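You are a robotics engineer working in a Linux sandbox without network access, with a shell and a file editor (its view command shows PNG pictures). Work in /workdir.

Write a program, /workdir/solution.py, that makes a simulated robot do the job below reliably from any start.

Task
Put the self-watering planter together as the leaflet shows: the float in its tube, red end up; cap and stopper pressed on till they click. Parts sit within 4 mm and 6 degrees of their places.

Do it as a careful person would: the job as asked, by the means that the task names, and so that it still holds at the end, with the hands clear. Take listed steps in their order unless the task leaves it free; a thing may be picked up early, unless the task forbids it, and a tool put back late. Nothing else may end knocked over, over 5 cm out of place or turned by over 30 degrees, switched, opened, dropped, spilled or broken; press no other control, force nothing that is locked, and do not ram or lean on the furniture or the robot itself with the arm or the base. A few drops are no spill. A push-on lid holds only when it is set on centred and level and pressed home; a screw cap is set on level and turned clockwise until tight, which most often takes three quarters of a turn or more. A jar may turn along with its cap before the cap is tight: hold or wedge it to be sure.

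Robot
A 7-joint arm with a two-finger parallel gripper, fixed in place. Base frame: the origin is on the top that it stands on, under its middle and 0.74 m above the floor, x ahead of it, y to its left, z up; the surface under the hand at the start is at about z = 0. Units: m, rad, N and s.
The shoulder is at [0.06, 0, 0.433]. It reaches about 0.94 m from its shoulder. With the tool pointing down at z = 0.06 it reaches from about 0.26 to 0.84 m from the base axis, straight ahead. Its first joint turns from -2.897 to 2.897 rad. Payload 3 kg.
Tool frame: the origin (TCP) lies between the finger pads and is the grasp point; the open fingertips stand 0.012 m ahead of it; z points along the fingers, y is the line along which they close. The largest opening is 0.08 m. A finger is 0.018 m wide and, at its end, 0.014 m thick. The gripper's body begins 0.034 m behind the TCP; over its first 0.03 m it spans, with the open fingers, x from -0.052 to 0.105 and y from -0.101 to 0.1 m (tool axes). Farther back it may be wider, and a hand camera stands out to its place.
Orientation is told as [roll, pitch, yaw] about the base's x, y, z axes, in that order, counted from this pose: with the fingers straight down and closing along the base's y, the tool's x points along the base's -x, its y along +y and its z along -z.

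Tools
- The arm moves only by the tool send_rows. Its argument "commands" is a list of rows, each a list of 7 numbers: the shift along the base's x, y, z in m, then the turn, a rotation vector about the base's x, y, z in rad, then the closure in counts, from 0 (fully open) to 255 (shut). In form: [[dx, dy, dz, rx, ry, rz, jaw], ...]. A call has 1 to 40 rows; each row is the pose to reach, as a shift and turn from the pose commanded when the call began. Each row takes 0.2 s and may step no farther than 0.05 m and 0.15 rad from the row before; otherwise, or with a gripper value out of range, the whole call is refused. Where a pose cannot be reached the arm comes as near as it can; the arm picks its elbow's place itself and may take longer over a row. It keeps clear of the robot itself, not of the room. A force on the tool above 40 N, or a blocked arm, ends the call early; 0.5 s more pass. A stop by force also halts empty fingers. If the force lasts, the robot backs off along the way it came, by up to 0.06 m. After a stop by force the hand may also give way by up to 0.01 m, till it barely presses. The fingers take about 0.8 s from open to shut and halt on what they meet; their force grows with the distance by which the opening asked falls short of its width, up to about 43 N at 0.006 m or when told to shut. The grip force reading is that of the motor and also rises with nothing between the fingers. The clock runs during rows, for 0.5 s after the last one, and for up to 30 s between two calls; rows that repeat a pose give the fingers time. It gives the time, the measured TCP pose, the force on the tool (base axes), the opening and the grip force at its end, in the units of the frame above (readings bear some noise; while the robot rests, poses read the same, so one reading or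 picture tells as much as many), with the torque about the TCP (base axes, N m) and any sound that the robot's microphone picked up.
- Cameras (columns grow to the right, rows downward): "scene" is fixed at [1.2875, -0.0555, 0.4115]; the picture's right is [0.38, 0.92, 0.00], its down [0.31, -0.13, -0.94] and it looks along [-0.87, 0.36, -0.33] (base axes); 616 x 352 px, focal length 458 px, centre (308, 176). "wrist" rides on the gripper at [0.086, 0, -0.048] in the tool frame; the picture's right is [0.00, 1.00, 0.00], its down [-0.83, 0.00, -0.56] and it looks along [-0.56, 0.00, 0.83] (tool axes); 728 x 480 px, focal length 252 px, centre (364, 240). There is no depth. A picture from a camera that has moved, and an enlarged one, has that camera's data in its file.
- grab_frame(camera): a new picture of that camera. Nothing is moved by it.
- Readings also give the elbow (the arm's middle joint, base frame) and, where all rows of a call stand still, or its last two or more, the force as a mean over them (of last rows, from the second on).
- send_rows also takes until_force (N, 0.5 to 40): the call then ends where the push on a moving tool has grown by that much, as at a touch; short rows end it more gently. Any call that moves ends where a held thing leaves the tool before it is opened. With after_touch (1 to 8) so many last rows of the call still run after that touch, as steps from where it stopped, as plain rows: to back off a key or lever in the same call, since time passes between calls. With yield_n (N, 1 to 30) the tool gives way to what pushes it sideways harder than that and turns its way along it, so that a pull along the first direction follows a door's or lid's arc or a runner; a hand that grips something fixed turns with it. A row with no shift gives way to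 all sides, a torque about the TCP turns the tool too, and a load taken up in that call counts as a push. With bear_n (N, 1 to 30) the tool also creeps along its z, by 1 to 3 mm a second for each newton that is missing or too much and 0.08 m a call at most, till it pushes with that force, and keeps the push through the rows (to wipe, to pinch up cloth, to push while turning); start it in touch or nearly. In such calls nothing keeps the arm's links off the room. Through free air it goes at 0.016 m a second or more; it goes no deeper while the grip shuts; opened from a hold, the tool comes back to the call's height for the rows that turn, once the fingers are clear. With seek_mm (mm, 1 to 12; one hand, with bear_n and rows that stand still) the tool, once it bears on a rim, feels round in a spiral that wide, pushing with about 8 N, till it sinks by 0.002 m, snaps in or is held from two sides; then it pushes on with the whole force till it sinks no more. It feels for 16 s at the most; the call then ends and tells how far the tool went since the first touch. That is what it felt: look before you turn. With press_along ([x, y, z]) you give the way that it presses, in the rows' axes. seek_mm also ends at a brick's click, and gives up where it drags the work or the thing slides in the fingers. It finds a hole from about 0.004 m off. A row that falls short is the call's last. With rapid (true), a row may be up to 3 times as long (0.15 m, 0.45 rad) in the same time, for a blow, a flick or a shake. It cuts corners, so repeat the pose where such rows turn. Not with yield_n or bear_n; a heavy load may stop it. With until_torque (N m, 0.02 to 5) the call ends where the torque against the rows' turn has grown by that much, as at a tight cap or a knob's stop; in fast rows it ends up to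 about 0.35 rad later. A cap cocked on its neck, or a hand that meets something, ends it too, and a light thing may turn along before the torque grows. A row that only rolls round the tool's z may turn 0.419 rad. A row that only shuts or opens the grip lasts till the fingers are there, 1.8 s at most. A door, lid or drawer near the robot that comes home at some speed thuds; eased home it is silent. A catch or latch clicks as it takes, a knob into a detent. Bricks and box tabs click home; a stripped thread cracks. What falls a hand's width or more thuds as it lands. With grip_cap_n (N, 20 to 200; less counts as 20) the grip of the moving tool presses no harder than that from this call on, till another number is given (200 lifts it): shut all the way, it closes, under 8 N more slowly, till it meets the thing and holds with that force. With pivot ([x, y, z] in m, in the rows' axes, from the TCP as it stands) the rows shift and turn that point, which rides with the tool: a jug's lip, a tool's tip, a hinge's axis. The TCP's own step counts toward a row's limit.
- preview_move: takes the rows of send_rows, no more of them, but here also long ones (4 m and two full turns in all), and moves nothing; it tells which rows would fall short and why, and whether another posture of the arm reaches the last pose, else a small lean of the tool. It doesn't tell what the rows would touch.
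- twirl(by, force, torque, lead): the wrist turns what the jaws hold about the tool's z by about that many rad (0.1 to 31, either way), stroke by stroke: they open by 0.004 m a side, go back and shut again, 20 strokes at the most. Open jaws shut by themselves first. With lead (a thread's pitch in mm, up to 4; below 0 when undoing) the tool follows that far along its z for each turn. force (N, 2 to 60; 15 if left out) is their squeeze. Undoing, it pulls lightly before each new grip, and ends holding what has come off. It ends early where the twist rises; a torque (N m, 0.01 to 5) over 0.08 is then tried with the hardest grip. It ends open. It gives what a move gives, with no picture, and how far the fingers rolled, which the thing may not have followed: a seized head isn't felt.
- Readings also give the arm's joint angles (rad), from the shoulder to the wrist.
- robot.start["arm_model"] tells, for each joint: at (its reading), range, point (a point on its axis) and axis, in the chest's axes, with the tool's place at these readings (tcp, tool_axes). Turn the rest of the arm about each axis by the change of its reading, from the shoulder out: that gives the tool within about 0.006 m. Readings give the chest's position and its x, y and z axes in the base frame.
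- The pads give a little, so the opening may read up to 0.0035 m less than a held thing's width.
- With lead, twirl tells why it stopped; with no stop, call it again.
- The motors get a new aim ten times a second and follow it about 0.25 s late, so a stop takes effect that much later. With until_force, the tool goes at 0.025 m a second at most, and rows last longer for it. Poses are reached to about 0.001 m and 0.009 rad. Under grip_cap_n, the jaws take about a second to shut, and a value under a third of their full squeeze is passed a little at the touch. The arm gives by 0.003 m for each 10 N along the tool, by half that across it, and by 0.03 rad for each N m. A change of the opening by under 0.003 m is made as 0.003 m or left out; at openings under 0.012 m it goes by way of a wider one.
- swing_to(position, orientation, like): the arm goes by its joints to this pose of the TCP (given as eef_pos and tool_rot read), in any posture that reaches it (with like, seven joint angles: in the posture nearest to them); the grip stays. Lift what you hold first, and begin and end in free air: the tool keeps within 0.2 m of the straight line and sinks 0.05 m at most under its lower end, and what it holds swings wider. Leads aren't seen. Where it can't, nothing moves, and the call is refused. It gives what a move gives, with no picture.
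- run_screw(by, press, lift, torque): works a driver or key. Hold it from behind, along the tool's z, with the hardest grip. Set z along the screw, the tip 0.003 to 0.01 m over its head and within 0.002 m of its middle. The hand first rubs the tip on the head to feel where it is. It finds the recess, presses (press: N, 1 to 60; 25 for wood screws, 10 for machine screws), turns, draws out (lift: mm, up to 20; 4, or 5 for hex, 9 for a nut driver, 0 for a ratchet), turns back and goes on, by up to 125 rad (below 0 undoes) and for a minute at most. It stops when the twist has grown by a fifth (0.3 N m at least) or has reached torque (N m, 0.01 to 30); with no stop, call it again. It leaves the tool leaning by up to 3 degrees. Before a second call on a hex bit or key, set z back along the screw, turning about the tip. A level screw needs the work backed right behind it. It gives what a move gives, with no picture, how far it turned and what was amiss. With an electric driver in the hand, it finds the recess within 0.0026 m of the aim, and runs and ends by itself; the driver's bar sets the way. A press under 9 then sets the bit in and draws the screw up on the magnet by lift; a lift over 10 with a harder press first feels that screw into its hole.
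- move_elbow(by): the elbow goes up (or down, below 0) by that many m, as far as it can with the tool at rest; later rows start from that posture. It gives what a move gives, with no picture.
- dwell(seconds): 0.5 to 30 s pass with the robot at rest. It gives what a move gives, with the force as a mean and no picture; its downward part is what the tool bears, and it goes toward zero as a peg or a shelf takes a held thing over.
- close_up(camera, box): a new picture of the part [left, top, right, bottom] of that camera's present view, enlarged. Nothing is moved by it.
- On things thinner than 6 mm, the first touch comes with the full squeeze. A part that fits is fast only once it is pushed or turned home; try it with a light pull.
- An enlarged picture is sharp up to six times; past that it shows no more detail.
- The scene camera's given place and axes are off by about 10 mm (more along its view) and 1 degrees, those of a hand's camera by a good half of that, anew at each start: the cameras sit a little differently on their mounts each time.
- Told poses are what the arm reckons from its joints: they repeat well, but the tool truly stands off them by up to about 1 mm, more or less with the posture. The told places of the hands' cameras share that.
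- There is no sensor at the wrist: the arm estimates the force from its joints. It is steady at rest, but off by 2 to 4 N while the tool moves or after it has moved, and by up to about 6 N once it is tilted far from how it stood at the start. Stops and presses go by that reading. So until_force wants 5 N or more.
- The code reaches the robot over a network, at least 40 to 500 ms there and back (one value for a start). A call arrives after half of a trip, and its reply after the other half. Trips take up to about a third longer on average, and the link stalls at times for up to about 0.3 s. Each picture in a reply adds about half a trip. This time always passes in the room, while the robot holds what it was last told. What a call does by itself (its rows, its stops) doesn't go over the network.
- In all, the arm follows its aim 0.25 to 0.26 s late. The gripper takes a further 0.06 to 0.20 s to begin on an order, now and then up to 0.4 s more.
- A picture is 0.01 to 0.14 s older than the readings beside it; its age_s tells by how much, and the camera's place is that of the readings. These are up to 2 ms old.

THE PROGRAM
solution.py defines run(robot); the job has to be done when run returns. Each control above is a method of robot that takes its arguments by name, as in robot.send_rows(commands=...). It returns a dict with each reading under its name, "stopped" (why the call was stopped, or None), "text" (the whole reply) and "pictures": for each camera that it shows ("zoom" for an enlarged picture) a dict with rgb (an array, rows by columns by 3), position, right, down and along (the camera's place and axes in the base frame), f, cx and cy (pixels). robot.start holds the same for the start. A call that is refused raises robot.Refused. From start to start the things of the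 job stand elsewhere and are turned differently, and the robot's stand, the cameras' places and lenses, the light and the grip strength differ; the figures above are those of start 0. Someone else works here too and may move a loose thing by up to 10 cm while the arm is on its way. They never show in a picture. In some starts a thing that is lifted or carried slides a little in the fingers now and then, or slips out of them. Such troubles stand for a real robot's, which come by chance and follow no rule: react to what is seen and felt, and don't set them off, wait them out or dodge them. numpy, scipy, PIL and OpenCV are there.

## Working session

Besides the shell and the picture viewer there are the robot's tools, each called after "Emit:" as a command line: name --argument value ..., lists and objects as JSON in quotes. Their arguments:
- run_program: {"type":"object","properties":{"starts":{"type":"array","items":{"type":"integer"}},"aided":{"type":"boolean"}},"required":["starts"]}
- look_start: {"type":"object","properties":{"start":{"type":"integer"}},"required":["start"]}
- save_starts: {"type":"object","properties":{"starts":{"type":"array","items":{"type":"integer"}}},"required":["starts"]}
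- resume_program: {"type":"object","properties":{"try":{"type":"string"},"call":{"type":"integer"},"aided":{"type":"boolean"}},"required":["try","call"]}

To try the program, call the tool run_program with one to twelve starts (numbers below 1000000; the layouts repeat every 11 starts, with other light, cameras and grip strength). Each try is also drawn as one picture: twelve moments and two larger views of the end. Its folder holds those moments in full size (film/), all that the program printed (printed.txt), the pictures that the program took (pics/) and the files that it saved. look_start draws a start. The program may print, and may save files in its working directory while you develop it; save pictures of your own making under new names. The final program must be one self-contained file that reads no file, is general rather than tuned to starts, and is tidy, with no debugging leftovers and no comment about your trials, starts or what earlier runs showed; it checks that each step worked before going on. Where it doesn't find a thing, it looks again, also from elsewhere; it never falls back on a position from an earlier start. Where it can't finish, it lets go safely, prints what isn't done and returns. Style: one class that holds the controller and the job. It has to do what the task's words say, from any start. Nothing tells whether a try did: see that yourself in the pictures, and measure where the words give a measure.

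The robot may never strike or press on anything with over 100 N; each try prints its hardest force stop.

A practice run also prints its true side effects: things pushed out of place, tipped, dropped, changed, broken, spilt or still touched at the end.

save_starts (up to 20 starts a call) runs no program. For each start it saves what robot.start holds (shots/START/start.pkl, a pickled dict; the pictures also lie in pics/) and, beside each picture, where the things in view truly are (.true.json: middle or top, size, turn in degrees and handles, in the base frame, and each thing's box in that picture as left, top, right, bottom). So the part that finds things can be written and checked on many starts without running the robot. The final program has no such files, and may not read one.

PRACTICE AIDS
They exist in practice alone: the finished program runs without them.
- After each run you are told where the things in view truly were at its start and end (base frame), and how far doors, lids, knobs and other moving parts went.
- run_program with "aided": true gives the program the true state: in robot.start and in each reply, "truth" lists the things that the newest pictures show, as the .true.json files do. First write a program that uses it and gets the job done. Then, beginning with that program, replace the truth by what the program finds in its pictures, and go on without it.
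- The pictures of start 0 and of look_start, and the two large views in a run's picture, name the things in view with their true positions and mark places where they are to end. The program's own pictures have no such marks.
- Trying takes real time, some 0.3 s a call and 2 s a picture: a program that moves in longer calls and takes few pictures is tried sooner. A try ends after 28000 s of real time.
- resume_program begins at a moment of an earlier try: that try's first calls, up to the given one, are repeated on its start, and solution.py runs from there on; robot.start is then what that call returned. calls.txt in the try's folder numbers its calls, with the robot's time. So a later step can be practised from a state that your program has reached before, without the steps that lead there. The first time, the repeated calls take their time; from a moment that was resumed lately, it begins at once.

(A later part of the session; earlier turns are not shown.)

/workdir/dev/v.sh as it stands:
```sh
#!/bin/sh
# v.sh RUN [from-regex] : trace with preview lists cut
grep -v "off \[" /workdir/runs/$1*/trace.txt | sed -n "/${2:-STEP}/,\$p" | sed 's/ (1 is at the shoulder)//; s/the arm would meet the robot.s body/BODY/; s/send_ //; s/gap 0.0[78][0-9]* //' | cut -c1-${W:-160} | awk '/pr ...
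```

```bash
cd /workdir; sed -n 1,62p src/d_job.py; sed -n 470,1026p src/d_job.py
```

```text
# ---------------------------------------------------------------- the job

POSE_SCALE = np.array([1, 1, 1, 0.15, 0.15, 0.15])
LEAST_RELEASE_COST = 1.0
FEELING_SPOTS = np.vstack([np.zeros(3), ring(0.0017, 0, count=6), ring(0.0033, 0, count=12)])


def among(pose, poses):
    return any(norm((pose - other) * POSE_SCALE) < 0.04 for other in poses)


def thing(number, kind):
    """place is where it was last known to be; carrier is what it is built into."""
    return SimpleNamespace(number=number, part=kind, place=None, carrier=None, missing=True)


def seat(kind, carrier, offset, depth=0.0, drop=(0, 0), clicks=False, rest=np.eye(4)):
    """Where a part goes in its carrier's frame, how deep it goes in, and from how far above it may be let go.

    Without a carrier it is a place on the table, where the part is to lie as rest tells.
    """
    return SimpleNamespace(part=kind, carrier=carrier, offset=frame(offset), depth=depth, drop=drop, clicks=clicks,
                           rest=rest)


def seat_place(target, spin=0.0):
    place = target.offset @ upright(0, 0, 0, spin) @ target.rest
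    return target.carrier.place @ place if target.carrier else place


def askew(place, target):
    """How far a part at a place is turned in its seat."""
    symmetry = target.carrier and target.part.symmetry
    return wrap(heading(place) - heading(seat_place(target)), symmetry) if symmetry else 0.0


class PlanterAssembler:
    def __init__(self, robot):
        self.robot = robot
        self.reading = robot.start
        self.pose = self.measured_pose(None)
        self.jaw = 0.0
        self.clicked = False
        picture = robot.start['pictures']['wrist']
        self.gains = colour_cast(picture['rgb'])
        self.mount = np.eye(4)
        self.camera = np.linalg.inv(tool_frame(self.pose)) @ make_view(picture, 1, self.mount).told
        self.things = [thing(*entry) for entry in enumerate((TROUGH, DECK, STOPPER, CAP, FLOAT, BOARD, TUBE,
                                                             BASKET, BASKET, SEEDLING, SEEDLING))]
        self.trough, self.deck, self.stopper, self.cap, self.float, self.board, self.tube = self.things[:7]
        self.clutter = np.zeros((0, 3))
        self.row = np.eye(4)
        self.bumps = []
        self.lowest = 0.0
        self.held = None
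        self.grasp = None
        self.width = None

    # ------------------------------------------------------------ moving


    # ------------------------------------------------------------ looking

    def look(self, around=None):
        """A picture of the wrist camera, enlarged to the given points if there are any."""
        tool = tool_frame(self.pose)
        if around is None:
            picture = self.robot.grab_frame(camera='wrist')['pictures']['wrist']
        else:
            whole = self.robot.start['pictures']['wrist']
            size = np.array(whole['rgb'].shape[1::-1])
            lens = SimpleNamespace(eye=tool @ self.camera @ self.mount, f=whole['f'], centre=size / 2)
            pixels = project(lens, around)
            low, high = np.clip(pixels.min(0) - 25, 0, size - 120), np.clip(pixels.max(0) + 25, 120, size)
            picture = self.robot.close_up(camera='wrist', box=[int(edge) for edge in (*low, *high)])['pictures']['zoom']
        view = make_view(picture, self.gains, self.mount)
        view.tool = tool
        covers = [(tool, finger_boxes(self.reading['finger_gap'])), (np.eye(4), [MOUNTING_PLATE, POLE])]
        return screened(view, covers + [(self.board.place, [RACK])] * (not self.board.missing))

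    def hover_over(self, point, range_, yaw=None, lean=0.4):
        """Brings the camera to look at a point from about that far; that lean of the hand looks straight down."""
        self.unwind()
        sight = self.camera[:3, :3] @ np.array([0, -0.2, 0.98])
        obstacles, options = self.obstacles(), []
        bodies = self.bodies(0.08, self.held and (self.held.part, self.grasp))
        for angles in itertools.product(np.arange(24) * np.pi / 12, (0.4, 0.2, 0.0, -0.2, -0.4, 0.6)):
            tool = tool_frame(np.array([0, 0, 0, *angles, 0]))
            tool[:3, 3] = point[:3] - apply(tool, self.camera[:3, 3] + range_ * sight)
            tool[2, 3] = max(tool[2, 3], self.lowest)
            pose = pose_of(tool)
            if self.strain(pose) < 0.8 and clearance(pose, bodies, obstacles, 0.04) > 0.03:
                turning = 0.25 * abs(pose[3] - self.pose[3]) if yaw is None else abs(wrap(pose[3] - yaw))
                options.append((2 * abs(pose[4] - lean) + self.strain(pose) + turning, pose))
        routes = (self.route_to(pose) for _, pose in sorted(options, key=lambda option: option[0])[:12])
        route = next(filter(None, routes), None)
        return route is not None and self.follow(route)

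    def candidates(self, view, item, rests, near, radius):
        """(support, place) of what resembles a thing in a view and is no other thing, the best first."""
        others = [other.place[:3, 3] for other in self.things
                  if other is not item and other.part is item.part and not other.missing]
        ground = self.ground if item.part.size[0] < 0.1 else lambda point: 0.0
        return [(quality, place) for quality, place in detect(view, item.part, rests, near, radius, ground)
                if all(norm(other - place[:3, 3]) > 0.025 for other in others)]

    def adopt(self, view, item, near, radius):
        """Searches a view for a standing thing that isn't where it was, or hasn't been seen yet."""
        kind = item.part
        for quality, place in self.candidates(view, item, standing(kind), near, radius)[:1]:
            if quality > kind.sure:
                item.place = settled(view, kind, place, self.ground(place[:3, 3]) if kind.size[0] < 0.1 else 0.0)
                item.missing = False
                return True
        return False

    def confirm(self, view, item, slack=0.0):
        """The place near its last one, or slack farther, at which a view shows a loose thing; or None."""
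        give = (0.005, 0.005, 0, 0, 0, 0.1 if item.part.symmetry or tilt(item.place) > 0.5 else 0)
        shifts = np.vstack([np.zeros(3), ring(slack, 0, count=6 * bool(slack))])
        fits = [align([view], item.part, frame(shift) @ item.place, give) for shift in shifts]
        quality = np.array([support(view, item.part, fit) for fit in fits])
        best = np.argmax(quality - 0.05 * shifts.any(1))
        return fits[best] if quality[best] > 0.6 * item.part.sure else None

    def refresh(self, view, wanted):
        """Measures the wanted thing, and follows the other loose things that were moved; False where it isn't shown."""
        shown = False
        for item in self.things:
            if item.carrier or item is self.held or item.part in (TROUGH, BOARD):
                continue
            if item.place is None:
                self.adopt(view, item, view.eye[:3, 3], 0.25)
            elif norm(item.place[:3, 3] - view.eye[:3, 3]) < 0.45 and outline(view, item.part, item.place).share > 0.4:
                place = None if item.missing else self.confirm(view, item, 0.005 * (item is wanted))
                if place is not None and item is wanted:
                    item.place, shown = place, True
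                elif place is None and (item.missing or contrast(view, item.part, item.place)[0] < 0.1):
                    adopted = item.part is not TUBE and self.adopt(view, item, item.place[:3, 3], 0.13)
                    shown |= adopted and item is wanted
        return shown

    def stations(self):
        """Points of the table to look at: along the line of work that the scene camera shows, then all in reach."""
        picture = self.robot.grab_frame(camera='scene')['pictures']['scene']
        view = make_view(picture, colour_cast(picture['rgb']), np.eye(4))
        troughs = detect(view, TROUGH, standing(TROUGH), SHOULDER, 0.8)
        trough = troughs[0][1] if troughs else upright(*self.pose[:2], 0, azimuth(self.pose) + np.pi / 2)
        boards = [found for side in (-0.3, 0.3)
                  for found in detect(view, BOARD, standing(BOARD), apply(trough, [side, 0, 0]), 0.12)]
        quality, board = max(boards, key=lambda found: found[0], default=(0, None))
        self.set_row(board if quality > BOARD.sure else trough, 0.02)
        along = self.row[:3, 0] * np.sign(self.row[:3, 0] @ (trough[:3, 3] - SHOULDER))
        yield from (trough[:3, 3] * [1, 1, 0] + side * along for side in (0, -0.3, 0.3))
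        grid = [SHOULDER * [1, 1, 0] + turn(angle * UP)[:, 0] * radius
                for angle in np.arange(-2.2, 2.3, 0.55) for radius in (0.38, 0.65)]
        yield from sorted(grid, key=lambda point: norm(point - trough[:3, 3]))[:9]

    def set_row(self, place, margin=0.0):
        place = upright(*place[:2, 3], 0, heading(place) + np.pi * (local(place, SHOULDER)[1] > 0))
        self.row = place @ frame((0, -margin, 0))

    def survey(self):
        """Finds all things and what stands around them, and calibrates the camera on the way."""
        self.grip(0.08)
        pairs, views, sides = [], [], [1.6, 3.1]
        for count, point in enumerate(self.stations(), 1):
            self.lowest = 0.3
            if self.hover_over(point, 0.42):
                first = self.look()
                aside = [shifted(self.pose, side * tool_frame(self.pose)[:3, 1]) for side in (0.04, -0.04)]
                self.follow([min(aside, key=lambda pose: self.strain(pose) + local(self.row, pose[:3])[1])])
                pairs.append((first, self.look()))
                views += pairs[-1]
                self.study(views, first)
            self.lowest = 0.0
            if count < 3:
                continue
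            self.clutter = self.unexplained(pairs)
            for yaw in list(sides) if count == 3 or not self.board.missing else ():
                point = point if self.board.missing else self.board.place[:3, 3]
                if self.hover_over(point, 0.3, azimuth(point) + yaw):
                    if not self.board.missing:
                        sides.remove(yaw)
                    views.append(self.look())
                    self.study(views, views[-1])
                    self.clutter = self.unexplained(pairs)
            if not any(item.missing for item in self.things):
                return

    def study(self, views, view):
        """Looks for the things still missing in a new view, and fits the camera's mount to all that is known."""
        for item in self.things:
            if item.missing and item.part not in (BOARD, TUBE):
                self.adopt(view, item, view.eye[:3, 3], 0.35)
        self.forget_strays()
        if (self.board.missing and not self.float.missing
                and self.adopt(view, self.board, self.float.place[:3, 3], 0.15)):
            self.board.place = min((self.board.place @ upright(0, 0, 0, flip) for flip in (0, np.pi)),
                                   key=lambda place: norm(apply(place, RACK[0]) - self.float.place[:3, 3]))
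        if not self.board.missing:
            self.set_row(self.board.place)
            if self.tube.missing:
                self.tube.place = self.board.place @ frame(TUBE_SOCKET)
                self.tube.missing = self.confirm(view, self.tube) is None
        known = [(item, [other for other in views if norm(other.eye[:3, 3] - item.place[:3, 3]) < 0.55] or [view])
                 for item in self.things if not (item.missing or item.carrier or item is self.deck.carrier)]
        for item, near in known:
            if item.part not in (TROUGH, BOARD, DECK):
                level = self.ground(item.place[:3, 3])
                item.place = settled(near[-1], item.part, item.place, min(level, 0.009))
        sightings = [entry for entry in known if entry[0].part in (DECK, STOPPER, CAP, BASKET) or len(known) < 5]
        if sightings and not self.deck.carrier:
            self.mount = calibrate(sightings, self.mount)
        for other in views:
            other.eye = other.told @ self.mount
        for item, near in known:
            give = (0.01, 0.01, 0, 0, 0, 0.05 * bool(item.part.symmetry))
            item.place = align(near, item.part, item.place, give, 0.008)

    def forget_strays(self):
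        """The small parts come together on one board: a find far from the others is a picture on the leaflet."""
        finds = [item for item in self.things
                 if item.part not in (TROUGH, BOARD, DECK) and not (item.missing or item.carrier)]
        if len(finds) > 2:
            middle = np.median([item.place[:3, 3] for item in finds], 0)
            for item in finds:
                if norm(item.place[:3, 3] - middle) > 0.35:
                    item.place, item.missing = None, True

    def unexplained(self, pairs):
        """The raised points in pairs of views that belong to no known thing, each with a column down to the table."""
        points = np.vstack([np.zeros((0, 3))] + [raised_points(*pair) for pair in pairs])
        known = [apply(item.place, item.part.skin) for item in self.things if not item.missing]
        points = points[cKDTree(np.vstack([ROBOT_SKIN, *known])[:, :2]).query(points[:, :2])[0] > 0.04]
        columns = [points[points[:, 2] > drop] - drop * UP for drop in np.arange(0, 0.4, 0.025)]
        return np.unique(np.round(np.vstack(columns) / 0.012), axis=0) * 0.012

    def find(self, item):
        """Looks for a loose thing, however it lies: from above its last place, then from round about."""
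        if item.place is None:
            self.survey()
            return not item.missing
        kind, last = item.part, apply(item.place, item.part.middle) * [1, 1, 0]
        rested = apply(item.place, kind.skin)[:, 2].min() < self.ground(last) + 0.005
        item.missing, self.lowest, finds, tried = True, 0.16, [], []
        self.grip(0.08)
        for shift in ((0, 0), (0, -0.16), (0.16, 0), (-0.16, 0), (0, 0.1), (0.24, -0.22), (-0.24, -0.22)):
            point = last + self.row[:3, :2] @ shift
            if not self.hover_over(point, 0.3):
                continue
            view = self.look_for(item)
            hints = [(quality, place, apply(place, kind.middle)) for rests in (standing(kind), *fallen(kind))
                     for quality, place in self.candidates(view, item, rests, point, 0.2)]
            if rested and not tried:
                place = align([view], kind, item.place, (0.005, 0.005, 0, 0, 0, 0.1 * bool(kind.symmetry)), 0.006)
                hints += [(support(view, kind, place), place, apply(place, kind.middle))]
            hints = [hint for hint in sorted(hints, key=lambda hint: -hint[0])
                     if hint[0] > 0.4 * kind.sure and all(norm(hint[2] - spot) > 0.02 for spot in tried)]
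            if hints:
                point = hints[0][2]
                places = [turned_like(place, item.place) if kind.holes else place
                          for _, place, middle in hints if norm(middle - point) < 0.05]
< truncated lines 266-339 >
...f, view):
        """Measures how the held thing lies: it may slide and swing between the pads, and turn about its own axis."""
        kind, tool, place = self.held.part, tool_frame(self.pose), self.load_place()
        forward = np.cross(tool[:3, 1], place[:3, 2])
        pivot = frame(tool[:3, 3], np.stack([forward, np.cross(place[:3, 2], forward), place[:3, 2]], 1))
        give = (0.001, 0.0004, 0.002, 0, 0.03, 0.03 * bool(kind.symmetry))
        fits = [align([view], kind, place, give, reach, pivot) for reach in (0.003, 0.012)]
        quality = [support(view, kind, fit) for fit in fits]
        self.grasp = np.linalg.inv(tool) @ fits[int(quality[1] > quality[0] + 0.08)]

    # ------------------------------------------------------------ handling

    def pick(self, item, plans):
        """Takes a thing, or drags it, by the first hold that plans gives for it; returns that hold, or None."""
        doubted = None
        for _ in range(7):
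            if item.missing and not self.find(item):
                return None
            self.unwind()
            hold, planned = next(filter(None, plans(item)), None), item.place
            if hold is None:
                return None
            self.grip(hold.opening)
            if not self.follow(hold.route):
                continue
            found_twice = doubted is not None and norm(doubted[:3, 3] - planned[:3, 3]) < 0.005
            if not self.refresh(self.look(), item) and not found_twice:
                item.missing, doubted = True, planned
                continue
            change = motion(item.part, planned, item.place)
            if hold.target is None:
                change = frame(apply(item.place, hold.spot) - apply(planned, hold.spot))
            hover, pose, *lift = (pose_of(change @ tool_frame(step), step[3])
                                  for step in (hold.hover, hold.pose, *hold.lift))
            room = self.approaches(pose, self.bodies(hold.opening), self.obstacles(near=pose))[0]
            if norm((pose - hold.pose) * POSE_SCALE) > 0.012 or room < 0.0005 or not self.follow([hover]):
                continue
            if self.descend(pose):
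                if hold.target is None:
                    self.drag(item, lift, hold)
                    return hold
                if (found_twice or self.between_fingers(item)) and self.close_on(item, hold, pose):
                    self.move(lift, 0.012)
                    return hold
            item.missing, doubted = True, planned
            self.let_go(hold.opening, hold.way)
        return None

    def drag(self, item, path, hold):
        """Takes a lying thing along with the fingertips, which are in or behind it, for as long as it gives way."""
        poses, index = np.array([self.pose, *path]), 0
        while index < len(path):
            self.move(path[index:], 0.005, until_force=10)
            before, index = index, np.argmin(norm((poses - self.pose) * POSE_SCALE))
            if index < before + 2:
                break
        shift = (self.pose - [hold.pose, *hold.lift][index])[:3] * [1, 1, 0]
        item.place, item.missing = frame(shift) @ hold.trail[index], True
        self.let_go(hold.opening, hold.way)

    def descend(self, pose):
        self.creep(pose, 0.004, 7)
        return norm((self.pose - pose) * POSE_SCALE) < 0.004

    def between_fingers(self, item):
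        view = self.look()
        place = align([view], item.part, item.place, (0.002, 0.002, 0, 0, 0, 0.02 * bool(item.part.symmetry)), 0.003)
        return norm(place[:3, 3] - item.place[:3, 3]) < 0.004 and (
            contrast(view, item.part, place)[0] > 0.08 or support(view, item.part, place) > 0.3)

    def close_on(self, item, hold, pose):
        """Shuts the fingers on a thing, near the pose of a hold; False where they didn't get it."""
        self.grip(0)
        if abs(self.reading['finger_gap'] + 0.0015 - hold.width) > 0.005:
            return False
        self.held, self.width = item, hold.width
        self.grasp = frame(local(tool_frame(self.pose), pose[:3]) * [1, 0, 1]) @ hold.grasp
        item.place = tool_frame(pose) @ hold.grasp
        return True

    def twist(self, item, target):
        """Turns a seated thing on the spot, from above, till it stands as the leaflet shows; False where it can't."""
        angle, options = -askew(item.place, target), []
        obstacles = self.obstacles([item], item.place[:3, 3])
        for hold in self.holds(item):
            poses, bodies = spread([hold.pose, hold.pose + [0, 0, 0, angle, 0, 0]], 1, 0.1), self.bodies(hold.width)
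            room = min(clearance(pose, bodies, obstacles, 0.012) for pose in poses)
            if abs(hold.pose[4:]).max() < 0.3 and room > 0.001 and self.strain(poses[-1]) < 1:
                options.append((hold.cost + 0.012 / room, hold, poses[-1]))
        for _, hold, end in sorted(options, key=lambda option: option[0])[:8]:
            route = self.route_to(hold.hover, [hold.pose, end])
            if route:
                self.grip(hold.opening)
                if self.follow(route) and self.descend(hold.pose) and self.close_on(item, hold, hold.pose):
                    self.move([end], until_force=10)
                    item.place = upright(*item.place[:3, 3], heading(item.place) + self.pose[3] - hold.pose[3])
                self.let_go(hold.width + 0.007, hold.way)
                return True
        return False

    def insert(self, target):
        """Lowers the held thing into its seat and lets go of it there; False where it is still in the hand or lost."""
        item, carrier, sought, rounds = self.held, target.carrier, False, [7, len(FEELING_SPOTS)]
        for _ in range(6):
            release = self.bring_over(target)
            if not self.held or not rounds:
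                return False
            if release is None:
                continue
            around = [apply(self.load_place(), corners(item.part.bounds))]
            around += [apply(self.trough.place, corners(TROUGH.bounds))] if carrier else []
            view = self.look(np.vstack(around))
            self.sight_load(view)
            if carrier and not self.sight_planter(view) and not sought:
                sought = True
                self.find_planter()
                continue
            places = [seat_place(target, release.spin + flip) for flip in (0, item.part.symmetry)]
            place = max(places, key=lambda option: np.trace(option @ np.linalg.inv(self.load_place())))
            home = pose_of(place @ np.linalg.inv(self.grasp), self.pose[3])
            if norm((home - release.pose)[3:]) > 0.15:
                continue
            if self.lower(target, home, release.drop, FEELING_SPOTS[:rounds.pop(0) if carrier else 1]):
                item.place = frame((self.pose - home)[:3] * [1, 1, 0]) @ place
                self.let_go(release.opening, release.way)
                return True
            if self.held:
                self.move([np.r_[self.pose[:2], max(self.pose[2], release.hover[2]), self.pose[3:]]], 0.01)
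        return False

    def bring_over(self, target):
        """Carries the held thing to just over its seat; returns the release that it is ready for."""
        releases = self.releases(self.held, self.grasp, self.width, target, self.pose[3])[:8] if self.held else []
        for release in releases:
            route = (self.route_to(release.hover, [release.pose], self.low_way(release.hover))
                     or self.route_to(release.hover, [release.pose]))
            if route:
                return release if self.follow(route) else None
        return None

    def lower(self, target, home, drop, spots):
        """Feels for the seat at spots round the aim; True once the load is home, or as near as it is to be let go."""
        self.clicked = False
        for spot in spots:
            aim = shifted(home, spot)
            above = shifted(aim, (target.depth + 0.004) * UP)
            level = max(self.pose[2], above[2])
            way = [np.r_[self.pose[:2], level, self.pose[3:]], np.r_[above[:2], level, above[3:]], above]
            if not self.move(way, 0.01, until_force=15):
                return False
            self.creep(shifted(aim, (drop or -0.003) * UP), 0.0025, 6)
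            short = self.pose[2] - home[2] - drop
            if not self.held or short < (0.003 if target.carrier and not target.clicks else 0.005):
                return bool(self.held) and (not target.clicks or self.press(home[2]))
        return False

    def press(self, level):
        """Pushes the load down ever harder till it clicks, then takes the force off."""
        for force in (12, 20, 30):
            if self.held and not self.clicked:
                aim = np.r_[self.pose[:2], level - 0.002 - 0.0004 * force, self.pose[3:]]
                self.move([aim], 0.001, until_force=force)
                if self.reading['wrist_force'][2] > 5:
                    self.send([shifted(self.pose, 0.0003 * self.reading['wrist_force'][2] * UP)])
        return bool(self.held) and self.clicked

    def let_go(self, opening, way):
        self.held = None
        self.grip(opening)
        self.move([shifted(self.pose, way * back) for back in (0.02, 0.065)], 0.012)

    def put_aside(self):
        """Frees the hand: on the bare table if it can, else by lowering its load till it touches."""
        item = self.held
        for target in self.free_seats(item) if item else ():
            if self.held and self.insert(target):
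                item.missing = True
        if self.held:
            height = apply(self.load_place(), item.part.skin)[:, 2].min()
            self.move([shifted(self.pose, -height * UP)], 0.005, until_force=6)
        if self.held:
            item.place, item.missing = self.load_place(), True
            self.let_go(self.width + 0.018, UP)

    def inspect(self, item, target):
        """Whether a thing is in its seat, as seen from where the hand is, or else from above."""
        looks, place = item.part.seated, seat_place(target)
        for attempt in range(3):
            if attempt and not self.hover_over(apply(place, item.part.bounds[0].sum(0) * UP), 0.17,
                                               self.pose[3] + np.pi / 2 * (attempt - 1), 0.4 / attempt):
                continue
            view = self.look()
            spins = np.arange(12) * np.pi / 12 if item.part is SEEDLING else [0]
            start = max((item.place @ upright(0, 0, 0, spin) for spin in spins),
                        key=lambda spun: contrast(view, looks, spun)[0])
            fit = align([view], looks, start, (0.002, 0.002, 0.0005, 0, 0, 0.1 * bool(looks.symmetry)), 0.003)
            if support(view, looks, fit) > 0.35 and norm(fit[:3, 3] - place[:3, 3]) < 0.005:
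                item.place = right_way([view], looks, fit) if looks.symmetry else item.place
                return item is not self.deck or abs(askew(item.place, target)) < 1
        if self.find(item) and norm(item.place[:3, 3] - place[:3, 3]) > 0.005:
            return False
        item.place, item.missing = place, False
        return True

    def make_room(self, item):
        """Puts aside what keeps the hand from a thing, or else pushes the thing into the open; False if it can't."""
        if item.missing:
            return False
        for other in self.hindrances(item):
            if self.pick(other, lambda it: self.plans(it, None)):
                self.put_aside()
                return True
        return bool(self.pick(item, lambda it: [self.plan_shove(it)]))

    def build_in(self, target):
        """One step of the leaflet: returns the thing that sits in the seat after it, or None."""
        loose = [other for other in self.things if other.part is target.part and not other.carrier]
        item, failed, misses = None, [], 0
        for _ in range(14):
            item = item or min(loose, key=lambda it: (failed.count(it), it.missing or norm(it.place[:2, 3])))
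            hold = self.pick(item, lambda it: self.plans(it, target))
            if hold is None:
                if all(other in [*failed, item] for other in loose) and not self.make_room(item) and item in failed:
                    break
                failed, item = [*failed, item], None
                continue
            if self.held and self.insert(hold.target):
                item.missing = hold.target is not target
                if not item.missing and self.inspect(item, target) and self.straighten(item, target):
                    item.carrier = target.carrier
                    return item
            misses += bool(self.held)
            self.put_aside()
            if misses == 4:
                break
            if hold.target is target:
                self.find_planter()
        return None

    def straighten(self, item, target):
        """Gives a seated seedling the turn that the leaflet shows; False where it is out of its seat after that."""
        for _ in range(3):
            if item.part is not SEEDLING or abs(askew(item.place, target)) < 0.07 or not self.twist(item, target):
                break
            if not self.inspect(item, target):
                return False
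        return True

    def assemble(self):
        """Takes the steps of the leaflet in their order, as far as they work; returns those that are left undone."""
        steps = [seat(DECK, self.trough, (0, 0, 0.058), 0.012),
                 seat(STOPPER, self.deck, (0, 0, 0.015), 0.009, clicks=True),
                 seat(TUBE, self.deck, (GAUGE_HOLE, 0, -0.0485), 0.0535),
                 seat(FLOAT, self.tube, (0, 0, 0.004), 0.1, (0.027, 0.045)),
                 seat(CAP, self.tube, (0, 0, 0.094), 0.01, clicks=True),
                 *(seat(BASKET, self.deck, (x, 0, -0.03), 0.035, (0, 0.003)) for x in BASKET_HOLES)]
        while steps:
            item = self.build_in(steps[0])
            if item is None:
                break
            if abs(askew(item.place, steps.pop(0))) > 0.1:
                print(f'Not done: a {item.part.name} is in its place, but is turned askew.')
            if item.part is BASKET:
                item.place = self.deck.place @ frame(local(self.deck.place, item.place[:3, 3]))
                steps.append(seat(SEEDLING, item, (0, 0, 0.004), 0.042, (0, 0.0045)))
        return steps

    def run(self):
        self.survey()
        if self.trough.missing or not self.find_planter():
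            print('Not done: the trough was not found, so nothing is assembled.')
            return
        if not self.board.missing and local(self.trough.place, self.board.place[:3, 3])[0] < 0:
            self.trough.place = self.trough.place @ upright(0, 0, 0, np.pi)
        for step in self.assemble()[:1]:
            print(f'Not done: the {step.part.name} is not in its place, nor is what follows it in the leaflet.')
        self.hover_over(self.trough.place[:3, 3], 0.36)


def run(robot):
    PlanterAssembler(robot).run()
```

```bash
cd /workdir; sed -n 668,746p src/d_job.py; sed -n 63,112p src/d_job.py
```

```text
                     if hint[0] > 0.4 * kind.sure and all(norm(hint[2] - spot) > 0.02 for spot in tried)]
            if hints:
                point = hints[0][2]
                places = [turned_like(place, item.place) if kind.holes else place
                          for _, place, middle in hints if norm(middle - point) < 0.05]
                finds.append(locate([view, *self.side_views(item, point)], kind, places, self.ground))
                tried.append(point)
                if finds[-1][0] > 0.85 * kind.sure:
                    break
        quality, place = max(finds, key=lambda find: find[0], default=(0, None))
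        if quality > 0.6 * kind.sure:
            item.place, item.missing = place, False
        self.lowest = 0.0
        return not item.missing

    def look_for(self, item, around=None):
        """A picture in which no other thing passes for this one."""
        others = [(other.part.seated if other.carrier else other.part, other.place) for other in self.things
                  if other is not item and not other.missing]
        return blinded(self.look(around), {colour for _, colour in item.part.solids} & COLOURS.keys(), others)

    def side_views(self, item, point):
        """Two near pictures of a point, from different sides."""
        around = point + CUBE * (0.035 + item.part.bounds[0, 1].max()) * [1, 1, 0.3]
        yaws = sorted(azimuth(point) + np.array([-0.2, 1.8]), key=lambda yaw: abs(yaw - self.pose[3]))
        return [self.look_for(item, around) for yaw in yaws if self.hover_over(point, 0.22, yaw, 0.0)]

    def find_planter(self):
        """Measures the trough from above, by its deck once that is in; it looks farther where it was moved."""
        base = self.deck if self.deck.carrier else self.trough
        looks = base.part.seated
        for range_, yaw in ((0.25, None), (0.34, heading(base.place)), (0.3, heading(base.place) + np.pi)):
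            lean = max(self.pose[4], 0) if self.held else 0.4
            if not self.hover_over(np.r_[base.place[:2, 3], 0.07], range_, yaw, lean):
                continue
            view = self.uncovered(self.look())
            place = align([view], looks, base.place, (0.005, 0.005, 0, 0, 0, 0.03))
            found = [(support(view, looks, place), place)]
            if found[0][0] < 0.7:
                level = base.place[2, 3]
                found += [(quality, settled(view, looks, place, level)) for quality, place in
                          detect(view, looks, standing(looks), base.place[:3, 3], 0.14, lambda point: level)]
            quality, place = max(found, key=lambda entry: entry[0])
            if quality > 0.5:
                place = turned_like(place, base.place)
                if (base is self.trough and not self.held
                        and self.hover_over(place[:3, 3] + 0.07 * UP, 0.25, self.pose[3] + np.pi)):
                    place = align([view, self.look()], looks, place, (0.005, 0.005, 0, 0, 0, 0.03))
                if not self.held or norm(place[:3, 3] - base.place[:3, 3]) > 0.004:
                    self.shift_assembly(self.trough, place @ np.linalg.inv(base.place) @ self.trough.place)
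                return True
        return False

    def uncovered(self, view):
        """The view, knowing what the load and the things built into the deck hide of it."""
        covers = [(item.place, item.part.bounds) for item in self.things if item.carrier and item is not self.deck]
        return screened(view, covers + ([(self.load_place(), self.held.part.bounds)] if self.held else []))

    def shift_assembly(self, base, place):
        """Puts a thing at a new place, along with all that is built into it."""
        change = place @ np.linalg.inv(base.place)
        for item in self.things:
            if item.carrier is base:
                self.shift_assembly(item, change @ item.place)
        base.place = place

    def sight_planter(self, view):
        """False where a view tells that the planter was moved; once the deck is in, its place is refined as well."""
        view, trough = self.uncovered(view), self.trough.place
        if not self.deck.carrier:
            return outline(view, TROUGH, trough).share < 0.15 or contrast(view, TROUGH, trough)[0] > 0.12
        place = align([view], DECK.seated, self.deck.place, (0.004, 0.004, 0, 0, 0, 0.02))
        line = outline(view, DECK.seated, place)
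        seen = len(line.points) > 20 and support(view, DECK.seated, place) > 0.35 * min(1, line.share / 0.6)
        if seen and self.pose[4] > -0.55:
            self.shift_assembly(self.deck, place)
        return seen or support(view, TROUGH, align([view], TROUGH, trough, (0.002, 0.002, 0, 0, 0, 0.01))) > 0.4

    def sight_load(self, view):
    def measured_pose(self, yaw):
        return pose_of(tool_frame(np.r_[self.reading['eef_pos'], self.reading['tool_rot'][::-1]]), yaw)

    def rows_to(self, poses):
        start, rows, before = tool_frame(self.pose), [], np.zeros(3)
        for tool in map(tool_frame, poses):
            rotvec = Rotation.from_matrix(tool[:3, :3] @ start[:3, :3].T).as_rotvec()
            laps = [rotvec * (1 + lap * 2 * np.pi / (norm(rotvec) + 1e-9)) for lap in (0, -1, 1)]
            before = min(laps, key=lambda option: norm(option - before))
            rows.append([float(value) for value in (*(tool[:3, 3] - start[:3, 3]), *before, self.jaw)])
        return rows

    def send(self, poses, **options):
        """One call of rows; True where the hand got to the last pose, with its load if it had one."""
        self.reading = self.robot.send_rows(commands=self.rows_to(poses), **options)
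        self.clicked |= any(sound in str(self.reading.get('heard')) for sound in ('snap', 'click'))
        self.pose = self.measured_pose(self.pose[3])
        arrived = not self.reading['stopped'] and norm((self.pose - poses[-1]) * POSE_SCALE) < 0.008
        if self.held and self.reading['finger_gap'] < 0.5 * self.width:
            self.held.place, self.held.missing, self.held = self.load_place(), True, None
            return False
        return arrived

    def move(self, poses, step=0.04, **options):
        """Goes through the poses, halting briefly at corners; False where it was stopped."""
        legs = [self.pose, *poses]
        rows = []
        for index, (a, b) in enumerate(itertools.pairwise(legs)):
            rows += spread([a, b], step, 0.12)
            ahead = (legs[index + 2] - b)[:3] if index + 2 < len(legs) else (a - b)[:3]
            if ahead @ (b - a)[:3] < 0.7 * norm(ahead) * norm((b - a)[:3]):
                rows.append(b)
        while rows:
            count = min(40, int((np.cumsum(abs(np.diff([self.pose, *rows], axis=0))[:, 3:].sum(1)) < 2.8).sum()))
            if not self.send(rows[:count], **options):
                return False
            rows = rows[count:]
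        return True

    def follow(self, route):
        """Takes a route through free air; where the arm meets something, it backs off and shuns that place."""
        path, load = spread([self.pose, *route], 0.01, 0.05), self.held
        if self.move(route, 0.02 if load else 0.045):
            return True
        if self.reading['stopped'] and self.held is load:
            index = int(np.argmin(norm((path - self.pose) * POSE_SCALE)))
            self.bumps.append(path[min(index + 2, len(path) - 1)])
            self.move([path[max(index - 6, 0)]], 0.02)
        return False
```

```bash
cd /workdir; grep -n "^def " src/c_vision.py; awk '/^def right_way/,/^def [a-z_]*\(.*$/ && !/^def right_way/' src/c_vision.py | head -30; awk '/^def support/{p=1} p{print; n++} n>22{exit}' src/c_vision.py
```

```text
23:def colour_cast(rgb):
30:def make_view(picture, gains, mount):
41:def screened(view, bodies):
55:def rays(view, pixels):
60:def project(view, points):
65:def in_sight(view, points):
73:def sample(image, pixels):
80:def likeness(view, colour):
90:def veiled(inside, outside):
96:def blinded(view, colours, things):
106:def polygon_sides(polygon):
114:def within(polygon, pixels):
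118:def outline(view, looks, place, count=140):
153:def find_edges(view, line, reach):
178:def support(view, looks, place):
188:def edge_terms(view, looks, place, reach):
200:def motion_terms(points, gradient, pivot):
205:def nudged(place, pivot, step):
209:def robust_step(terms, misfit, give, moved, scale):
218:def align(views, looks, place, give, reach=0.004, pivot=None):
227:def pulled(views, looks, place, give, reach, pivot):
239:def contrast(view, looks, place, shifts=np.zeros((1, 3)), colours=None):
253:def search_step(looks):
257:def colour_scores(view, looks, rest, grid):
270:def glass_scores(view, looks, rest, grid):
275:def matches(view, looks, rests, near, radius):
290:def settled(view, looks, place, level):
296:def right_way(views, looks, place):
309:def detect(view, looks, rests, near, radius, ground=lambda point: 0.0):
325:def fill(views, looks, middles, turns):
342:def glass_fill(views, looks, middles, turns):
365:def snug(views, looks, hints):
382:def locate(views, looks, hints, ground):
405:def pad_terms(view, reach):
413:def calibrate(sightings, mount):
441:def raised_points(first, second):
def right_way(views, looks, place):
    """The place, turned end for end or upside down where the part's holes or its mouth tell so."""
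    if looks.holes:
        turned = place @ upright(0, 0, 0, np.pi)
        before, after = (max(contrast(view, looks, option)[0] for view in views) for option in (place, turned))
        return turned if after > before + 0.015 else place
    if looks is CAP:
        flipped = place @ frame(2 * looks.middle, turn([0, np.pi, 0]))
        facing, averted = sorted((place, flipped), key=lambda option: local(option, views[-1].eye[:3, 3])[2])
        return facing if support(views[-1], CAP_MOUTH, facing) > 0.5 else averted
    return place


def detect(view, looks, rests, near, radius, ground=lambda point: 0.0):
def support(view, looks, place):
    """The share of a silhouette that the picture bears out; it counts less where little of it is in sight."""
    line = outline(view, looks, place)
    own = line.colours != 'clear'
    if own.sum() < 12:
        return 0.0
    slack = max(view.grain, 0.001 * view.f / local(view.eye, place[:3, 3])[2])
    return np.mean(abs(find_edges(view, line, 0.0012)[own]) < slack) * min(1, line.share / 0.6)


def edge_terms(view, looks, place, reach):
    """Misfits of an outline, the points they belong to, and how a shift of each point changes its misfit."""
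    line = outline(view, looks, place)
    if len(line.points) < 10:
        return np.zeros(0), np.zeros((0, 3)), np.zeros((0, 3))
    misfit = find_edges(view, line, reach)
    found = np.isfinite(misfit)
    seen, normals = local(view.eye, line.points[found]), line.normals[found]
    gradient = np.c_[normals, -(normals * seen[:, :2]).sum(1) / seen[:, 2]] * view.f / seen[:, 2:]
    return misfit[found] / view.grain, line.points[found], gradient @ view.eye[:3, :3].T / view.grain


def motion_terms(points, gradient, pivot):
```

```bash
cd /workdir; W=170 dev/v.sh 045_start205 | sed -n 1,70p; sed -n 236,252p src/c_vision.py
```

```text
STEP #21 deck
plan #22 0.7s ('deck', (array([ 0.005,  0.272,  0.021,  4.448, -0.12 ,  0.   ]), np.float64(0.048), array([0., 0., 1.]), np.float64(2.2)))
   #23 t54 [0.358 0.234 0.242] [-0.53  0.4  -0.  ] gap 0.048 F [-1.3, 1.6, -0.8] q [ 1.1 -0.  -0.5  2.6  0.5  0.8  0.7]    
   #24 t60 [0.173 0.309 0.272] [ 1.96  0.14 -0.  ] gap 0.048 F [0.7, 0.2, -0.6] q [ 1.5 -0.3 -0.2  2.9 -0.3  0.7 -0.5]    
   #25 t68 [0.006 0.272 0.076] [-1.84 -0.12  0.  ] gap 0.048 F [-0.3, -0.1, -0.8] q [ 1.8  0.5  0.2  2.8  1.1 -0.  -3.6]    
refresh #26 0.2s (True, 'deck@[0.007 0.273 0.012] err[-0.5 -1.2  0. ] dyaw0.2 tilt0.0/0')
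   #27 t69 [0.006 0.273 0.076] [-1.83 -0.12 -0.  ] gap 0.048 F [-0.9, -0.6, -0.5] q [ 1.8  0.5  0.2  2.8  1.2 -0.  -3.7]    
   #28 t73 [0.007 0.273 0.02 ] [-1.84 -0.12 -0.  ] gap 0.048 F [0.6, -1.1, -0.7] q [ 1.5  0.7  0.3  2.8  0.6 -0.2 -3.3] 7   
between_fingers #29 0.1s (np.True_, 'deck@[0.007 0.273 0.012] err[-0.5 -1.2  0. ] dyaw0.2 tilt0.0/0')
   #30 t75 [0.006 0.273 0.02 ] [-1.84 -0.12 -0.  ] gap 0.0293 F [-2.0, -1.2, 0.8] q [ 1.5  0.7  0.3  2.8  0.6 -0.2 -3.3]    
   #31 t79 [0.007 0.283 0.118] [-1.84 -0.12  0.  ] gap 0.0293 F [1.1, 1.5, -3.2] q [ 1.9  0.2  0.   2.9  0.6  0.1 -3.2]    
pick #31 8.8s (True, 'deck', '')
low_way #31 0.2s [[0.01, 0.28, 0.12, 4.44], [0.3, 0.26, 0.12, 4.1]]
   #33 t84 [0.304 0.264 0.116] [-2.18 -0.12  0.  ] gap 0.0293 F [0.5, 1.4, -0.9] q [ 1.   0.3 -0.1  2.7  0.1  0.2 -3.4]    
sight_load #34 0.1s ('deck@[0.304 0.265 0.108] err[-0.7 -0.3  0.2] dyaw0.1 tilt0.1/0', np.float64(0.62))
sight_planter #34 0.0s (np.True_, 'trough@[0.304 0.264 0.035] err[-0.7 -0.9  0. ] dyaw0.2 tilt0.0/0')
   #35 t87 [0.304 0.263 0.093] [-2.18 -0.12  0.  ] gap 0.0293 F [0.3, 1.3, -0.8] q [ 0.9  0.4 -0.1  2.7  0.1  0.1 -3.3] 15   
   #36 t89 [0.304 0.264 0.078] [-2.18 -0.12  0.  ] gap 0.0293 F [-0.2, 1.1, 1.3] q [ 0.9  0.5 -0.   2.7  0.   0.1 -3.3] 6  row 9: touch 
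lower #36 0.0s (True, 'deck', array([0.3, 0.7, 0.6]), 0, array([ 4.1 , -0.11,  0.  ]))
   #37 t91 [0.304 0.264 0.078] [-2.18 -0.12 -0.  ] gap 0.0372 F [0.1, 0.3, -0.7] q [ 0.9  0.5 -0.   2.7  0.   0.1 -3.3]    
   #38 t93 [0.303 0.263 0.143] [-2.18 -0.12 -0.  ] gap 0.0372 F [0.9, 0.9, -1.9] q [ 0.9  0.2 -0.   2.8 -0.   0.3 -3.3]    
insert #38 0.4s (True, 'deck')
inspect #39 0.1s (np.False_, 'deck@[0.304 0.264 0.071] err[-1.  -0.6  0.6] dyaw-179.9 tilt0.0/0', array([-0.3,  0.2,  0.6]))
   #41 t99 [0.251 0.294 0.242] [2.62 0.4  0.  ] gap 0.0372 F [1.4, -0.9, -0.5] q [ 0.5 -0.2  0.7  2.8 -0.5  0.6 -1. ]    
   #44 t106 [0.344 0.245 0.243] [-0.08  0.4   0.  ] gap 0.0372 F [-0.7, 0.9, -1.1] q [0.2 0.  0.4 2.6 0.3 0.9 0.4]    
   #45 t108 [0.358 0.234 0.243] [-0.52  0.4   0.  ] gap 0.0372 F [-2.1, 1.6, -0.8] q [ 0.2 -0.   0.4  2.6  0.5  0.8  0.7]    
find_planter #46 1.3s (True, 'trough@[0.305 0.264 0.035] err[-0.5 -1.4  0. ] dyaw0.4 tilt0.0/0')
plan #47 2.9s ('deck', (array([0.304, 0.264, 0.078, 0.692, 0.   , 0.   ]), np.float64(0.048), array([0., 0., 1.]), np.float64(1.75)))
   #48 t131 [0.358 0.234 0.242] [-0.52  0.4   0.  ] gap 0.0482 F [-2.2, 1.6, -0.9] q [ 0.2 -0.   0.4  2.6  0.5  0.8  0.7]    
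   #49 t136 [0.304 0.264 0.133] [ 0.69 -0.    0.  ] gap 0.0482 F [0.3, 1.1, 0.0] q [ 0.5  0.3  0.2  2.8 -0.6  0.1  0.6]    
refresh #50 0.3s (True, 'deck@[0.306 0.264 0.071] err[ 0.9 -1.4  0.6] dyaw-180.0 tilt0.0/0')
   #51 t138 [0.306 0.263 0.133] [ 0.69 -0.   -0.  ] gap 0.0482 F [0.1, 1.6, 0.4] q [ 0.5  0.3  0.2  2.8 -0.6  0.1  0.6]    
   #52 t142 [0.305 0.264 0.078] [0.7 0.  0. ] gap 0.0482 F [-0.3, 0.4, 0.6] q [ 0.7  0.5 -0.1  2.7 -0.7 -0.1  0.7] 7   
between_fingers #53 0.1s (np.True_, 'deck@[0.306 0.264 0.071] err[ 0.9 -1.4  0.6] dyaw-180.0 tilt0.0/0')
   #54 t144 [0.305 0.264 0.078] [0.7 0.  0. ] gap 0.0293 F [-0.1, 0.0, 0.4] q [ 0.7  0.5 -0.1  2.7 -0.7 -0.1  0.7]    
   #55 t146 [0.305 0.264 0.128] [ 0.69 -0.    0.  ] gap 0.0293 F [0.3, -0.2, -2.5] q [ 0.5  0.3  0.2  2.8 -0.6  0.1  0.6]    
pick #55 22.6s (True, 'deck', '')
low_way #55 0.4s [[0.31, 0.26, 0.13, 0.69], [0.3, 0.26, 0.13, 3.84]]
   #56 preview 6 rows: row 2, 3, 4, 5, 6 (row 2: joint 7 at its end; short by 0.0 m and 0.157 rad; another posture of the arm reac
   #57 preview 6 rows: row 2, 3, 4, 5, 6 (row 2: joint 7 at its end; short by 0.0 m and 0.157 rad; another posture of the arm reac
   #61 t153 [0.305 0.264 0.128] [-2.9  0.   0. ] gap 0.0293 F [-0.1, 1.0, -0.9] q [-0.1  0.4  0.6  2.7 -1.2  0.3 -1.7]    
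   #62 t155 [0.305 0.264 0.114] [-2.44 -0.   -0.  ] gap 0.0293 F [-0.4, 0.4, -0.8] q [-0.1  0.5  0.6  2.7 -1.3  0.3 -2.1]    
sight_load #63 0.1s ('deck@[0.304 0.263 0.106] err[-0.4 -0.9  0.2] dyaw179.6 tilt0.6/0', np.float64(0.66))
sight_planter #63 0.0s (np.True_, 'trough@[0.305 0.264 0.035] err[-0.5 -1.4  0. ] dyaw0.4 tilt0.0/0')
   #64 t157 [0.305 0.264 0.094] [-2.44  0.   -0.  ] gap 0.0293 F [-0.4, -0.6, -1.0] q [-0.   0.6  0.6  2.6 -1.4  0.3 -2. ] 15   
   #65 t160 [0.306 0.264 0.078] [-2.44  0.01  0.  ] gap 0.0293 F [-1.0, -0.3, -0.7] q [-0.   0.6  0.5  2.6 -1.5  0.3 -1.9] 6  row 9: touch 
lower #65 0.0s (True, 'deck', array([0.1, 0.2, 0.2]), 0, array([3.84, 0.  , 0.  ]))
   #66 t161 [0.306 0.264 0.078] [-2.44  0.01  0.  ] gap 0.0372 F [-1.0, -0.7, -0.3] q [-0.   0.6  0.5  2.6 -1.5  0.3 -1.9]    
   #67 t163 [0.305 0.264 0.143] [-2.44  0.01  0.  ] gap 0.0372 F [0.2, 0.0, -1.7] q [-0.2  0.4  0.8  2.7 -1.1  0.3 -2.2]    
insert #67 0.8s (True, 'deck')
inspect #68 0.1s (np.False_, 'deck@[0.305 0.263 0.07 ] err[-0.2 -1.8  0.3] dyaw0.6 tilt0.0/0', array([ 0.3, -0.4,  0.3]))
   #70 t169 [0.251 0.293 0.243] [2.62 0.4  0.  ] gap 0.0372 F [1.2, -1.1, -2.4] q [-1.3  0.2  2.4  2.8 -0.9  0.7 -0.8]    
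   #73 t175 [0.343 0.245 0.243] [-0.08  0.4   0.  ] gap 0.0372 F [-1.0, 0.7, -1.2] q [-1.5 -0.   2.1  2.6  0.3  0.9  0.4]    
   #74 t177 [0.359 0.234 0.243] [-0.52  0.4  -0.  ] gap 0.0372 F [-0.8, 0.1, -1.0] q [-1.5  0.1  2.1  2.6  0.4  0.8  0.7]    
find_planter #75 1.2s (True, 'trough@[0.304 0.264 0.035] err[-0.7 -1.4  0. ] dyaw0.3 tilt0.0/0')
plan #76 3.0s ('deck', (array([0.305, 0.263, 0.078, 0.699, 0.   , 0.   ]), np.float64(0.048), array([0., 0., 1.]), np.float64(1.75)))
   #77 t200 [0.359 0.234 0.243] [-0.52  0.4   0.  ] gap 0.0482 F [-0.4, 0.6, -1.1] q [-1.5  0.1  2.1  2.7  0.4  0.8  0.7]    
   #78 t205 [0.305 0.263 0.133] [0.7 0.  0. ] gap 0.0482 F [0.1, -0.1, -0.5] q [-1.7 -0.3  2.7  2.7  0.9  0.2 -0.5]    
refresh #79 0.3s (True, 'deck@[0.306 0.262 0.07 ] err[ 0.7 -3.   0.3] dyaw0.4 tilt0.0/0')
   #80 t206 [0.306 0.262 0.133] [ 0.7 -0.   0. ] gap 0.0482 F [0.1, 0.3, -0.1] q [-1.7 -0.3  2.7  2.7  0.9  0.2 -0.5]    
   #81 t210 [0.305 0.262 0.078] [0.7 0.  0. ] gap 0.0482 F [-1.3, -0.1, -0.3] q [-1.4 -0.7  2.5  2.6  1.5  0.4 -1. ] 7   
between_fingers #82 0.1s (np.True_, 'deck@[0.306 0.262 0.07 ] err[ 0.7 -3.   0.3] dyaw0.4 tilt0.0/0')
   #83 t212 [0.305 0.262 0.077] [0.7 0.  0. ] gap 0.0293 F [-2.8, 0.9, -0.3] q [-1.4 -0.6  2.5  2.6  1.5  0.4 -1. ]    
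   #84 t214 [0.306 0.262 0.128] [ 0.69 -0.    0.  ] gap 0.0293 F [0.4, 1.2, -1.7] q [-1.3 -0.5  2.4  2.7  1.3  0.3 -0.8]    
pick #84 21.2s (True, 'deck', '')
low_way #84 0.5s [[0.31, 0.26, 0.13, 0.69], [0.3, 0.26, 0.13, 3.84]]
   #85 preview 6 rows: row 2, 3, 4, 5, 6 (row 2: joint 7 at its end; short by 0.0 m and 0.175 rad; another posture of the arm reac
   #86 preview 6 rows: row 2, 3, 4, 5, 6 (row 2: joint 7 at its end; short by 0.0 m and 0.175 rad; another posture of the arm reac
low_way #92 0.5s [[0.31, 0.26, 0.13, 0.69], [0.3, 0.26, 0.13, 3.84]]
   #93 preview 6 rows: row 2, 3, 4, 5, 6 (row 2: joint 7 at its end; short by 0.0 m and 0.175 rad; another posture of the arm reac
    return place


def contrast(view, looks, place, shifts=np.zeros((1, 3)), colours=None):
    """How much more a silhouette has its colours inside than outside, for each shift of it."""
    line = outline(view, looks, place, 60)
    margin = 0.8 * search_step(looks) * line.normals @ view.eye[:3, :2].T
    total, seen = np.zeros(len(shifts)), np.zeros(len(shifts))
    for colour in set(line.colours) & (colours or COLOURS.keys()):
        like, own = likeness(view, colour), line.colours == colour
        points = shifts[:, None] + line.points[own]
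        step = sample(like, project(view, points - margin[own])) - sample(like, project(view, points + margin[own]))
        visible = in_sight(view, points)
        total, seen = total + (step * visible).sum(1), seen + visible.sum(1)
    return total / np.maximum(seen, max(12, 0.6 * (line.colours == looks.colour).sum() / max(line.share, 0.01)))
```

```bash
cd /workdir; python3 dev/show.py 045_start205 2 0.9 39 68 50 170 ; cat dev/show.py | head -40; grep -n "DECK" src/b_parts.py; sed -n 118,152p src/c_vision.py
```

```text
exec(open('/workdir/dev/lib.py').read())
# show.py run cols scale call...   (outlines as believed before the picture)
run,cols,scale=sys.argv[1],int(sys.argv[2]),float(sys.argv[3]); ALL=[int(e['tag'][1:]) for e in pickle.load(open(glob.glob(f'/workdir/runs/{run}*/log.pkl')[0],'rb')) if 'scene' not in e['pics']]
tags=['c%d'%min(ALL,key=lambda n:abs(n-int(t))) for t in sys.argv[4:]]
V=load(run,tags=tags); ims=[]
for t in tags:
    v=V[t]; e=v.e
    items=[(PARTS[n],p) for n,p in e['places'] if p is not None and n!='board' and local(v.eye,p[:3,3])[2]>0.03]
    if e['held']: items.append((PARTS[e['held']],v.tool@e['grasp']))
    im=draw(v,[] if os.environ.get('RAW') else items); cv2.putText(im,t,(5,25),0,0.8,(255,0,0),2); ims.append(im)
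sheet(ims,cols,scale)
109:TROUGH, BOARD, DECK, STOPPER, TUBE, FLOAT, CAP, BASKET, SEEDLING = make_parts()
149:    if kind is DECK:
def outline(view, looks, place, count=140):
    """A silhouette as far as it is in sight: its points, their outward normals in the picture and their colours."""
    loops = []
    for solid, colour in looks.solids:
        points = apply(place, solid)
        hull = cv2.convexHull(project(view, points).astype(np.float32), returnPoints=False)[:, 0]
        loops.append((points[hull], colour, None))
    covers = [project(view, loop[0]) for loop in loops]
    for rims in looks.holes:
        for rim, other in (rims, rims[::-1]):
            loops.append((apply(place, rim), looks.colour, project(view, apply(place, other))))
    spacing = sum(polygon_sides(cover)[0].sum() for cover in covers) / count
    out = []
    for index, (loop, colour, opening) in enumerate(loops):
        lengths, normals = polygon_sides(project(view, loop))
        ends = np.cumsum(lengths)
        along = np.arange(spacing / 2, ends[-1], spacing)
        side = np.searchsorted(ends, along)
        share = ((ends[side] - along) / lengths[side])[:, None]
        points, normals = loop[side] * share + np.roll(loop, -1, 0)[side] * (1 - share), normals[side]
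        pixels, keep = project(view, points), np.ones(len(side), bool)
        for other, cover in enumerate(covers):
            if other != (index if opening is None else 0) and loops[other][1] not in ('clear', 'glass'):
                keep &= ~within(cover, pixels)
        if opening is not None:
            keep, normals = keep & within(opening, pixels), -normals
        if looks.sunk and index == 0:
            keep &= ((project(view, points + 0.007 * UP) - pixels) * normals).sum(1) > 0
        out.append((points[keep], normals[keep], np.full(keep.sum(), colour)))
    points, normals, colours = (np.concatenate(column) for column in zip(*out))
    seen = in_sight(view, points)
    return SimpleNamespace(points=points[seen], normals=normals[seen], colours=colours[seen],
                           share=seen.sum() / max(len(seen), 1))
```

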